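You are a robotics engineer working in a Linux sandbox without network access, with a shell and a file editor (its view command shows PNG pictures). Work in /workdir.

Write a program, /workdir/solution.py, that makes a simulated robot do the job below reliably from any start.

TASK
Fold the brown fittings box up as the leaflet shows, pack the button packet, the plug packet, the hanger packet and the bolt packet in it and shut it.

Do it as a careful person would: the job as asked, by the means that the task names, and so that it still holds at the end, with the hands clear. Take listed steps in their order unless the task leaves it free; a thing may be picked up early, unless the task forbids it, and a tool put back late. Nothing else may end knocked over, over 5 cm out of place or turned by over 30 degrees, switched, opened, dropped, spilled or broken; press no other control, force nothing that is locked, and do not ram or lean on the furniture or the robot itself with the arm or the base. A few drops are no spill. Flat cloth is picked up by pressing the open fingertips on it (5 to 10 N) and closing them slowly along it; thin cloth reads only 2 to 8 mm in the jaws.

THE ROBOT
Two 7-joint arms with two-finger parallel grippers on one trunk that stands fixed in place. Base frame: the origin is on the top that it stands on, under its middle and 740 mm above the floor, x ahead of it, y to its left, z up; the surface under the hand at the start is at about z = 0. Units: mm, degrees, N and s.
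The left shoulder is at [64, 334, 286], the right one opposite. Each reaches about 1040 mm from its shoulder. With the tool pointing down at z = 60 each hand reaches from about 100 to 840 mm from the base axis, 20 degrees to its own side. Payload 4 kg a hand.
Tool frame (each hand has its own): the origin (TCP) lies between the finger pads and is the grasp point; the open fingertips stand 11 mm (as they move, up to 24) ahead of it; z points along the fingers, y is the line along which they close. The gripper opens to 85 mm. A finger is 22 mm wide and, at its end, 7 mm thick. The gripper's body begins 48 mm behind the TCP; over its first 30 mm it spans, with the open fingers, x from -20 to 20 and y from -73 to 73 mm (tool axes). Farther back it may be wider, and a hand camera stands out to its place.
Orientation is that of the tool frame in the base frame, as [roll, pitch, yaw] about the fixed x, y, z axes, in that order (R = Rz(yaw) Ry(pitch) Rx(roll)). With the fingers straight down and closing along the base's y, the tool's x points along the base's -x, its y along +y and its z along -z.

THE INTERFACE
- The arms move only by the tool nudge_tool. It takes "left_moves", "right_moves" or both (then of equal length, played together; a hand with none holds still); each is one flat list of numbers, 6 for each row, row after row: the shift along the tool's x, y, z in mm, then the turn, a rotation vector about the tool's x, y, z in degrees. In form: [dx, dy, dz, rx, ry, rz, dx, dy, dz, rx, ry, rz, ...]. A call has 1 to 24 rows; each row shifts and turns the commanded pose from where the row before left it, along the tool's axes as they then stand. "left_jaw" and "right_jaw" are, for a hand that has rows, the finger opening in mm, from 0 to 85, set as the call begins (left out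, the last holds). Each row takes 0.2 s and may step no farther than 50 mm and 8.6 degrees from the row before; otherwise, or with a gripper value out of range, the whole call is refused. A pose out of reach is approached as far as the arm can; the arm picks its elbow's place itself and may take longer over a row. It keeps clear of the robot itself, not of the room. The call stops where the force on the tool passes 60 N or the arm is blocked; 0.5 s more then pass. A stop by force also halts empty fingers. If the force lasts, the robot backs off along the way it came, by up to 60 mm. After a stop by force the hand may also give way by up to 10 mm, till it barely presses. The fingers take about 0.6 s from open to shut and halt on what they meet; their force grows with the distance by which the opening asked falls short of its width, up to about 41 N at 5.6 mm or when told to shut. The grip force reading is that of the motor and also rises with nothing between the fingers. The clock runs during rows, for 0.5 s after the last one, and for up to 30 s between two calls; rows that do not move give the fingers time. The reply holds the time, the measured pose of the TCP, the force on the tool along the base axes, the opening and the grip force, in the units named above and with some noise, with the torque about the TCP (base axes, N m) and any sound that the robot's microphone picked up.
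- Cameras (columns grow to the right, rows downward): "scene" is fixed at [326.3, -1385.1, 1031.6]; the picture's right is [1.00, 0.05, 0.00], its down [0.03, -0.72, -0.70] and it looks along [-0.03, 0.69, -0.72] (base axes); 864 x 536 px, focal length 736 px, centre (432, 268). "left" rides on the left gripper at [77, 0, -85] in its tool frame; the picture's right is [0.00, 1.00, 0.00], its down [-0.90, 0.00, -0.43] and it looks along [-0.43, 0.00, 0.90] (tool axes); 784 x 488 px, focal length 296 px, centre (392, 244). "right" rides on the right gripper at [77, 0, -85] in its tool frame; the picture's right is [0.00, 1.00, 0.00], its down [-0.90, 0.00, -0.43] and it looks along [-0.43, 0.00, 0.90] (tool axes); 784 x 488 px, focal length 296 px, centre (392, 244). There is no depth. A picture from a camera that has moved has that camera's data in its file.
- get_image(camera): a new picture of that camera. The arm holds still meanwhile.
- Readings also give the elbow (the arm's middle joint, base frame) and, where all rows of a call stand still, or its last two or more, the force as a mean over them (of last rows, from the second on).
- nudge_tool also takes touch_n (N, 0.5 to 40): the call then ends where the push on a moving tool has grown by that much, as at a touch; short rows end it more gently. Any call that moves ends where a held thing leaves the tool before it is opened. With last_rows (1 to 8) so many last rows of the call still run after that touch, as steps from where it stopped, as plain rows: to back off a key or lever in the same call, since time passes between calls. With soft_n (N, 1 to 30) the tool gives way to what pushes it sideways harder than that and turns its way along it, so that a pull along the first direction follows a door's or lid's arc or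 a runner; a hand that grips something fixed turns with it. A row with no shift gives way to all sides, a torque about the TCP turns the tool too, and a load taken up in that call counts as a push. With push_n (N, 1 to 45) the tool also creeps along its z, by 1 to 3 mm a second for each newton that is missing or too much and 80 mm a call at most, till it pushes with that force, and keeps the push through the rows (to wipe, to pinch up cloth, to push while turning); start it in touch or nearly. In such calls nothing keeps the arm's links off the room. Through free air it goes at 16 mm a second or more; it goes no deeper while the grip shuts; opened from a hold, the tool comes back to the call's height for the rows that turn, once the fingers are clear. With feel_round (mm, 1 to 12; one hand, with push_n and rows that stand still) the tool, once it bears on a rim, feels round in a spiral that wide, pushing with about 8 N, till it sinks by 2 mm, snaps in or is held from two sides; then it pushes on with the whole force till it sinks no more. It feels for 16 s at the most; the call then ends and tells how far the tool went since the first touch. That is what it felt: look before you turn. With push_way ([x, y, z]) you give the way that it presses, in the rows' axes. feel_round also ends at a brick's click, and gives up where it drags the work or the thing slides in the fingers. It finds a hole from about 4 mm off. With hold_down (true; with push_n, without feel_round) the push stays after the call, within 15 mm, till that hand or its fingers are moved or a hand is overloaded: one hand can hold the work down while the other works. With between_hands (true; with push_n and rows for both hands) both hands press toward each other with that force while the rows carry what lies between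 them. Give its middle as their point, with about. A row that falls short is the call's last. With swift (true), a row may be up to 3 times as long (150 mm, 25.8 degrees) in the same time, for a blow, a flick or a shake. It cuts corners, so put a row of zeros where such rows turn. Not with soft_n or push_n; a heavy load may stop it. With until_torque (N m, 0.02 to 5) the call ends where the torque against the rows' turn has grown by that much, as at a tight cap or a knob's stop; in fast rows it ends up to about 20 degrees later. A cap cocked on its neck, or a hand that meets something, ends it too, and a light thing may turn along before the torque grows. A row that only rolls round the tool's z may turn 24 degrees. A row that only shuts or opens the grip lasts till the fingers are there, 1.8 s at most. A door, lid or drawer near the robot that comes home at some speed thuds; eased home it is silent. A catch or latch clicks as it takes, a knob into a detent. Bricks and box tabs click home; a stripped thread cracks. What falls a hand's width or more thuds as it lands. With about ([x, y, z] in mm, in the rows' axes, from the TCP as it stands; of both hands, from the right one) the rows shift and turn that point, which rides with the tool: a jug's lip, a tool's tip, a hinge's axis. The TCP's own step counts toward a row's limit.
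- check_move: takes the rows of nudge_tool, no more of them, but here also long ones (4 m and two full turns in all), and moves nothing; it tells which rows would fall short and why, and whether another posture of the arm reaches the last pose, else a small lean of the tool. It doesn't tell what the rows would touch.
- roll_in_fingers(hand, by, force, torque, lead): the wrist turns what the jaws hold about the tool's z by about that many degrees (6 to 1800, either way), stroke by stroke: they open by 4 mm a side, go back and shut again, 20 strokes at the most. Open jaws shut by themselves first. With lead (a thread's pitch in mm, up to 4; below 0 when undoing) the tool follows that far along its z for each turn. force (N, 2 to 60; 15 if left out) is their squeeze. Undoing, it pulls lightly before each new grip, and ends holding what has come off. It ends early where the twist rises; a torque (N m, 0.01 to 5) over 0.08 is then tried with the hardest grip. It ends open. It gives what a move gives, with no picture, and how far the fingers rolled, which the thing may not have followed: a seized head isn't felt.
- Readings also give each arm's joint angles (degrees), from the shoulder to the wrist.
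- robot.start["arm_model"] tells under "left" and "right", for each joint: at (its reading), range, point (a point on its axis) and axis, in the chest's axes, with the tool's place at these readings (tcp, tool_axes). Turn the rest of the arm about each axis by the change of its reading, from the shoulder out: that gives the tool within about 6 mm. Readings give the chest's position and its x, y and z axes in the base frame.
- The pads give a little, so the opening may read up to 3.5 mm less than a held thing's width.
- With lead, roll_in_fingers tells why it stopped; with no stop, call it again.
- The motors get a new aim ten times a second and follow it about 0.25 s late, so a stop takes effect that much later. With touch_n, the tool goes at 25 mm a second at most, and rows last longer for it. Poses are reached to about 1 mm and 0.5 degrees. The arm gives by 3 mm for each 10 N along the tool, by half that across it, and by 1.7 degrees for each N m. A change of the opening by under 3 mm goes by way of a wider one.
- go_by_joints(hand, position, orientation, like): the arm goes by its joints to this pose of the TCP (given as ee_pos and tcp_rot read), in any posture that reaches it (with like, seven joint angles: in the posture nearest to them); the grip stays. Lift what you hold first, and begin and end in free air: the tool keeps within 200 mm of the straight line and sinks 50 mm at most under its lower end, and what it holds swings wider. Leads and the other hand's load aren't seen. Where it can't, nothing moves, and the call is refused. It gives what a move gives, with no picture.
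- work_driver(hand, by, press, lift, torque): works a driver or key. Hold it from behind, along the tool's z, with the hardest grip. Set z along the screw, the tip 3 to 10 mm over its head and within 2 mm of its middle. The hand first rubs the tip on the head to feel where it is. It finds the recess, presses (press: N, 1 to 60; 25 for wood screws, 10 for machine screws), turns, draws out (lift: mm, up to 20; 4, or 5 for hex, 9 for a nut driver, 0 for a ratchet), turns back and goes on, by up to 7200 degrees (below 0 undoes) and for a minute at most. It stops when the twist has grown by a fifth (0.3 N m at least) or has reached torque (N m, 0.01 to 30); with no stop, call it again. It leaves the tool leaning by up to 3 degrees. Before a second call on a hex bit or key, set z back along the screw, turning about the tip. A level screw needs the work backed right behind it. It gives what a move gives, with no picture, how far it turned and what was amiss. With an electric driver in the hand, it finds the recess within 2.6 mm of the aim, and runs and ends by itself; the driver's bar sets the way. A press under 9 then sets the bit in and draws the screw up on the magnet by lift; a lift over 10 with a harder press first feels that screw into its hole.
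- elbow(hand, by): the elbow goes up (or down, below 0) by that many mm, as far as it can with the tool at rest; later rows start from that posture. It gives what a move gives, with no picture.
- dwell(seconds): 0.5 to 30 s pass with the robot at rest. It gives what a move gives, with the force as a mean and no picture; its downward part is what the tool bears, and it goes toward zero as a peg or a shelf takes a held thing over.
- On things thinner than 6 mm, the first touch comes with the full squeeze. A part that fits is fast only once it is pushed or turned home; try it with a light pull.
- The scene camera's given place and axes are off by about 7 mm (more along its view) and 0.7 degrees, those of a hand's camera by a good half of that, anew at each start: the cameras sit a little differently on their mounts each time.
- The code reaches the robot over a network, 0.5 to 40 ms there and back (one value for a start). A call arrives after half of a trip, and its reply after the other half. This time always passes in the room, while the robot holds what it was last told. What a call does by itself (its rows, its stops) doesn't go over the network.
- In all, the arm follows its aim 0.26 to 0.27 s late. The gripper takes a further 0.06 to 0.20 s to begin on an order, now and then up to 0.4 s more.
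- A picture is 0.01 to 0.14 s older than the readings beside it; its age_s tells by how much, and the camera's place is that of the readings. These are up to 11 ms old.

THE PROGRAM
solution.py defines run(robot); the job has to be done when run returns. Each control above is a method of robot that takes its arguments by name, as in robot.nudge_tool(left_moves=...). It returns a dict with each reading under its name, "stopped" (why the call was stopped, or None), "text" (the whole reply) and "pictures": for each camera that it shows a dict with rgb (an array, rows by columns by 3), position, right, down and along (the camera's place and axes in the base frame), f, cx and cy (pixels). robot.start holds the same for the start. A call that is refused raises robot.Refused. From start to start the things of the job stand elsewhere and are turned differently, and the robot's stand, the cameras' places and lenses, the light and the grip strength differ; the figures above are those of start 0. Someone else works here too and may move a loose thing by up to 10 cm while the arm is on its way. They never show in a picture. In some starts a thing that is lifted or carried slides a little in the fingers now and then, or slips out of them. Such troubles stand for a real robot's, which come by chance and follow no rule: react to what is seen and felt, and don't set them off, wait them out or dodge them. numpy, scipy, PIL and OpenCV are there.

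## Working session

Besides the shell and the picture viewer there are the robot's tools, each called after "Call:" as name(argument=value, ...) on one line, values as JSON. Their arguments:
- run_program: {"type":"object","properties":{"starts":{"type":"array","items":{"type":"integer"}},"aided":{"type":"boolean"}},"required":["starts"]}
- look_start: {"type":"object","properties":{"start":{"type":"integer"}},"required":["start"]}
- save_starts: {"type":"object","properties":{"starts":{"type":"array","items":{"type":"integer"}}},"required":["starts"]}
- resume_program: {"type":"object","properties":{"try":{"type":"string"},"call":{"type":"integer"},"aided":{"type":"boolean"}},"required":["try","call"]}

Start 0 reads:
time: 0.0
left_ee_pos: [457.1, -48.3, 259.3]
left_tcp_rot: [180.0, 0.0, -180.0]
left_contact_force: [0.1, -0.8, -0.6]
left_torque: [0.0, -0.03, -0.01]
left_gripper_width: 85.0
left_grip_force: 0.0
left_joint angles: [42.8, 34.9, -1.2, 66.5, 0.7, 78.6, 136.0]
left_elbow: [239.7, 171.5, 631.6]
right_ee_pos: [445.1, -563.2, 332.3]
right_tcp_rot: [-179.9, 0.1, -180.0]
right_contact_force: [-0.1, -0.8, 0.0]
right_torque: [-0.01, 0.03, -0.01]
right_gripper_width: 85.0
right_grip_force: 0.0
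right_joint angles: [-5.0, 21.3, 39.5, 79.4, -13.4, 83.9, -136.0]
right_elbow: [215.4, -350.7, 676.4]
chest position: [0.0, -0.0, 285.8]
chest axes: [[1.0, 0.0, 0.0], [0.0, 1.0, 0.0], [0.0, 0.0, 1.0]]
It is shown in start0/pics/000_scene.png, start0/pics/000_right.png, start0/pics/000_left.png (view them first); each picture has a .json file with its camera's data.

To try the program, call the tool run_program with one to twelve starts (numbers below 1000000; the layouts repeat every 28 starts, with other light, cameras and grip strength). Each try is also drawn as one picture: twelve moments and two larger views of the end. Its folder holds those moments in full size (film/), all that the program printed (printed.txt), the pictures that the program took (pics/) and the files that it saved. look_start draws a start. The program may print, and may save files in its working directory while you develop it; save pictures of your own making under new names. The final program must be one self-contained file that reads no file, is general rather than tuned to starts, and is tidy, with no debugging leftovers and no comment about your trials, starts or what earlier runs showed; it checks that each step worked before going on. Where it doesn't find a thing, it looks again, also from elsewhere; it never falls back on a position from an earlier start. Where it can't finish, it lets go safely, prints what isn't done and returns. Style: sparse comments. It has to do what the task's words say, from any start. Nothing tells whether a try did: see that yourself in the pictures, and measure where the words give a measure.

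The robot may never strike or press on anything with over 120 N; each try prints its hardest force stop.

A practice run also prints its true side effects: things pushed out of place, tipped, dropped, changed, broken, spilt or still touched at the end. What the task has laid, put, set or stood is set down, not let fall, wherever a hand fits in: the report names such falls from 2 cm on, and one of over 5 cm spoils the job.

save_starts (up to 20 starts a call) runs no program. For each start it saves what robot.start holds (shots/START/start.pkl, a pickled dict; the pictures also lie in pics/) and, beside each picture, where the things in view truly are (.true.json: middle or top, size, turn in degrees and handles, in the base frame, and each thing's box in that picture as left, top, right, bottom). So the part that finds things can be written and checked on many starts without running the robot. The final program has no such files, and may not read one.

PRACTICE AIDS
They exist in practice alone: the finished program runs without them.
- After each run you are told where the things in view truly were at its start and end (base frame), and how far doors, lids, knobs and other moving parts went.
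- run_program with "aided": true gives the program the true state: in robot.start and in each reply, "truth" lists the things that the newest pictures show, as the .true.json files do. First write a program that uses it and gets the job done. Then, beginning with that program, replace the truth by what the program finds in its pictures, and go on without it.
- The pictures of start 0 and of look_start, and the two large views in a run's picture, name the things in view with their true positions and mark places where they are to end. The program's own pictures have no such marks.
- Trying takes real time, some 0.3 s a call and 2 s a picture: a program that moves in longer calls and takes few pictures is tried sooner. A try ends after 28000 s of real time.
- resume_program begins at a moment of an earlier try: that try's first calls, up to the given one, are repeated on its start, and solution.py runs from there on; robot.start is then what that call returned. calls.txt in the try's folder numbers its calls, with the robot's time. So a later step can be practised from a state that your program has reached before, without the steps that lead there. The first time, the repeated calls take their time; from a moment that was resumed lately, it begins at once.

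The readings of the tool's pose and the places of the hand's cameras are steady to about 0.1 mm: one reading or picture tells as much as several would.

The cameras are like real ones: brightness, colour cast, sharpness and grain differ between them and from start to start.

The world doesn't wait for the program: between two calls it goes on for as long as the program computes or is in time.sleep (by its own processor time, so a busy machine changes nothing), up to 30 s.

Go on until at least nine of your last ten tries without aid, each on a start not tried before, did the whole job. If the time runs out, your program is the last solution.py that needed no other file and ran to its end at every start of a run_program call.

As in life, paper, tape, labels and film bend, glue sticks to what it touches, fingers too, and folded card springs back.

```bash
cd /workdir && ls -laR . | head -50 && cat start0/pics/*.json; nproc; free -g; python3 -V
```

```text
.:
total 16
drwxr-xr-x  4 agent agent 4096 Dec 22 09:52 .
drwxr-xr-x 22 root  root  4096 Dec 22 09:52 ..
drwxr-xr-x  2 agent agent 4096 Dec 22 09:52 pics
drwxr-xr-x  3 agent agent 4096 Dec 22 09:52 start0

./pics:
total 8
drwxr-xr-x 2 agent agent 4096 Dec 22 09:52 .
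drwxr-xr-x 4 agent agent 4096 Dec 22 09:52 ..

./start0:
total 12
drwxr-xr-x 3 agent agent 4096 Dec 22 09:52 .
drwxr-xr-x 4 agent agent 4096 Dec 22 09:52 ..
drwxr-xr-x 2 agent agent 4096 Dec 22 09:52 pics

./start0/pics:
total 1676
drwxr-xr-x 2 agent agent   4096 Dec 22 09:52 .
drwxr-xr-x 3 agent agent   4096 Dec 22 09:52 ..
-rw-r--r-- 1 agent agent    192 Jan  1  1970 000_left.json
-rw-r--r-- 1 agent agent 492893 Jan  1  1970 000_left.png
-rw-r--r-- 1 agent agent    193 Jan  1  1970 000_right.json
-rw-r--r-- 1 agent agent 520004 Jan  1  1970 000_right.png
-rw-r--r-- 1 agent agent    195 Jan  1  1970 000_scene.json
-rw-r--r-- 1 agent agent 676920 Jan  1  1970 000_scene.png
{"position": [379.3, -48.0, 343.1], "right": [0.001, 1.0, -0.001], "down": [0.9028, -0.0004, 0.4301], "along": [0.4301, -0.0013, -0.9028], "f": 296.1, "cx": 392.0, "cy": 244.0, "age_s": 0.029}{"position": [368.6, -562.1, 417.7], "right": [0.0004, 1.0, -0.0021], "down": [0.9023, 0.0005, 0.4312], "along": [0.4312, -0.002, -0.9023], "f": 296.1, "cx": 392.0, "cy": 244.0, "age_s": 0.034}{"position": [326.3, -1385.1, 1031.6], "right": [0.9989, 0.0472, 0.0], "down": [0.034, -0.718, -0.6952], "along": [-0.0328, 0.6944, -0.7188], "f": 736.3, "cx": 432.0, "cy": 268.0, "age_s": 0.018}2
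               total        used        free      shared  buff/cache   available
Mem:               3           0           3           0           0           3
Swap:              0           0           0
Python 3.13.15
```

View /workdir/start0/pics/000_scene.png

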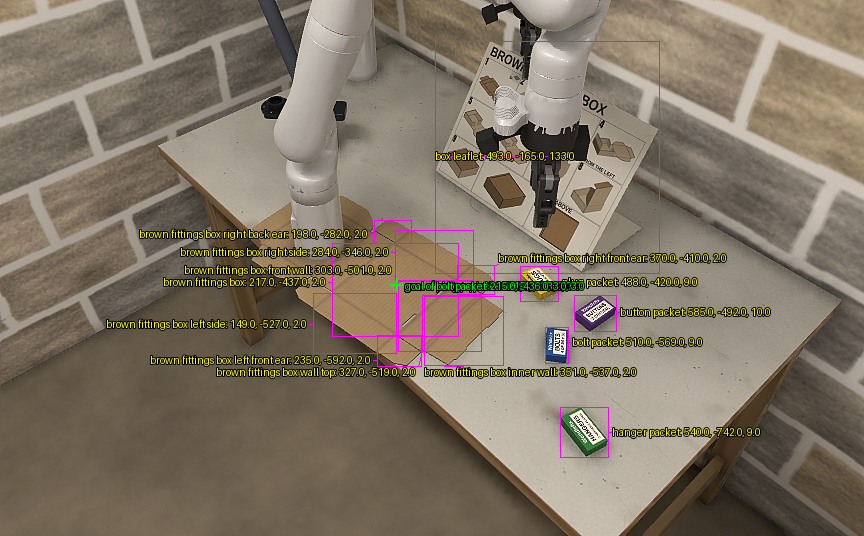

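View /workdir/start0/pics/000_right.png

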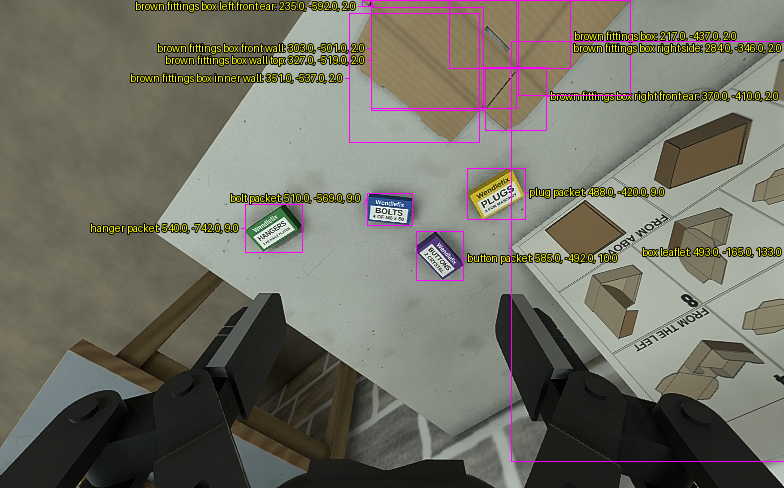

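View /workdir/start0/pics/000_left.png

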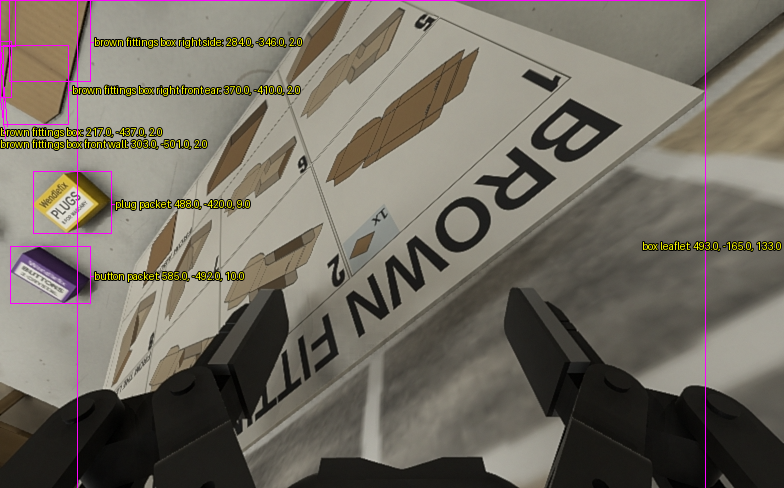

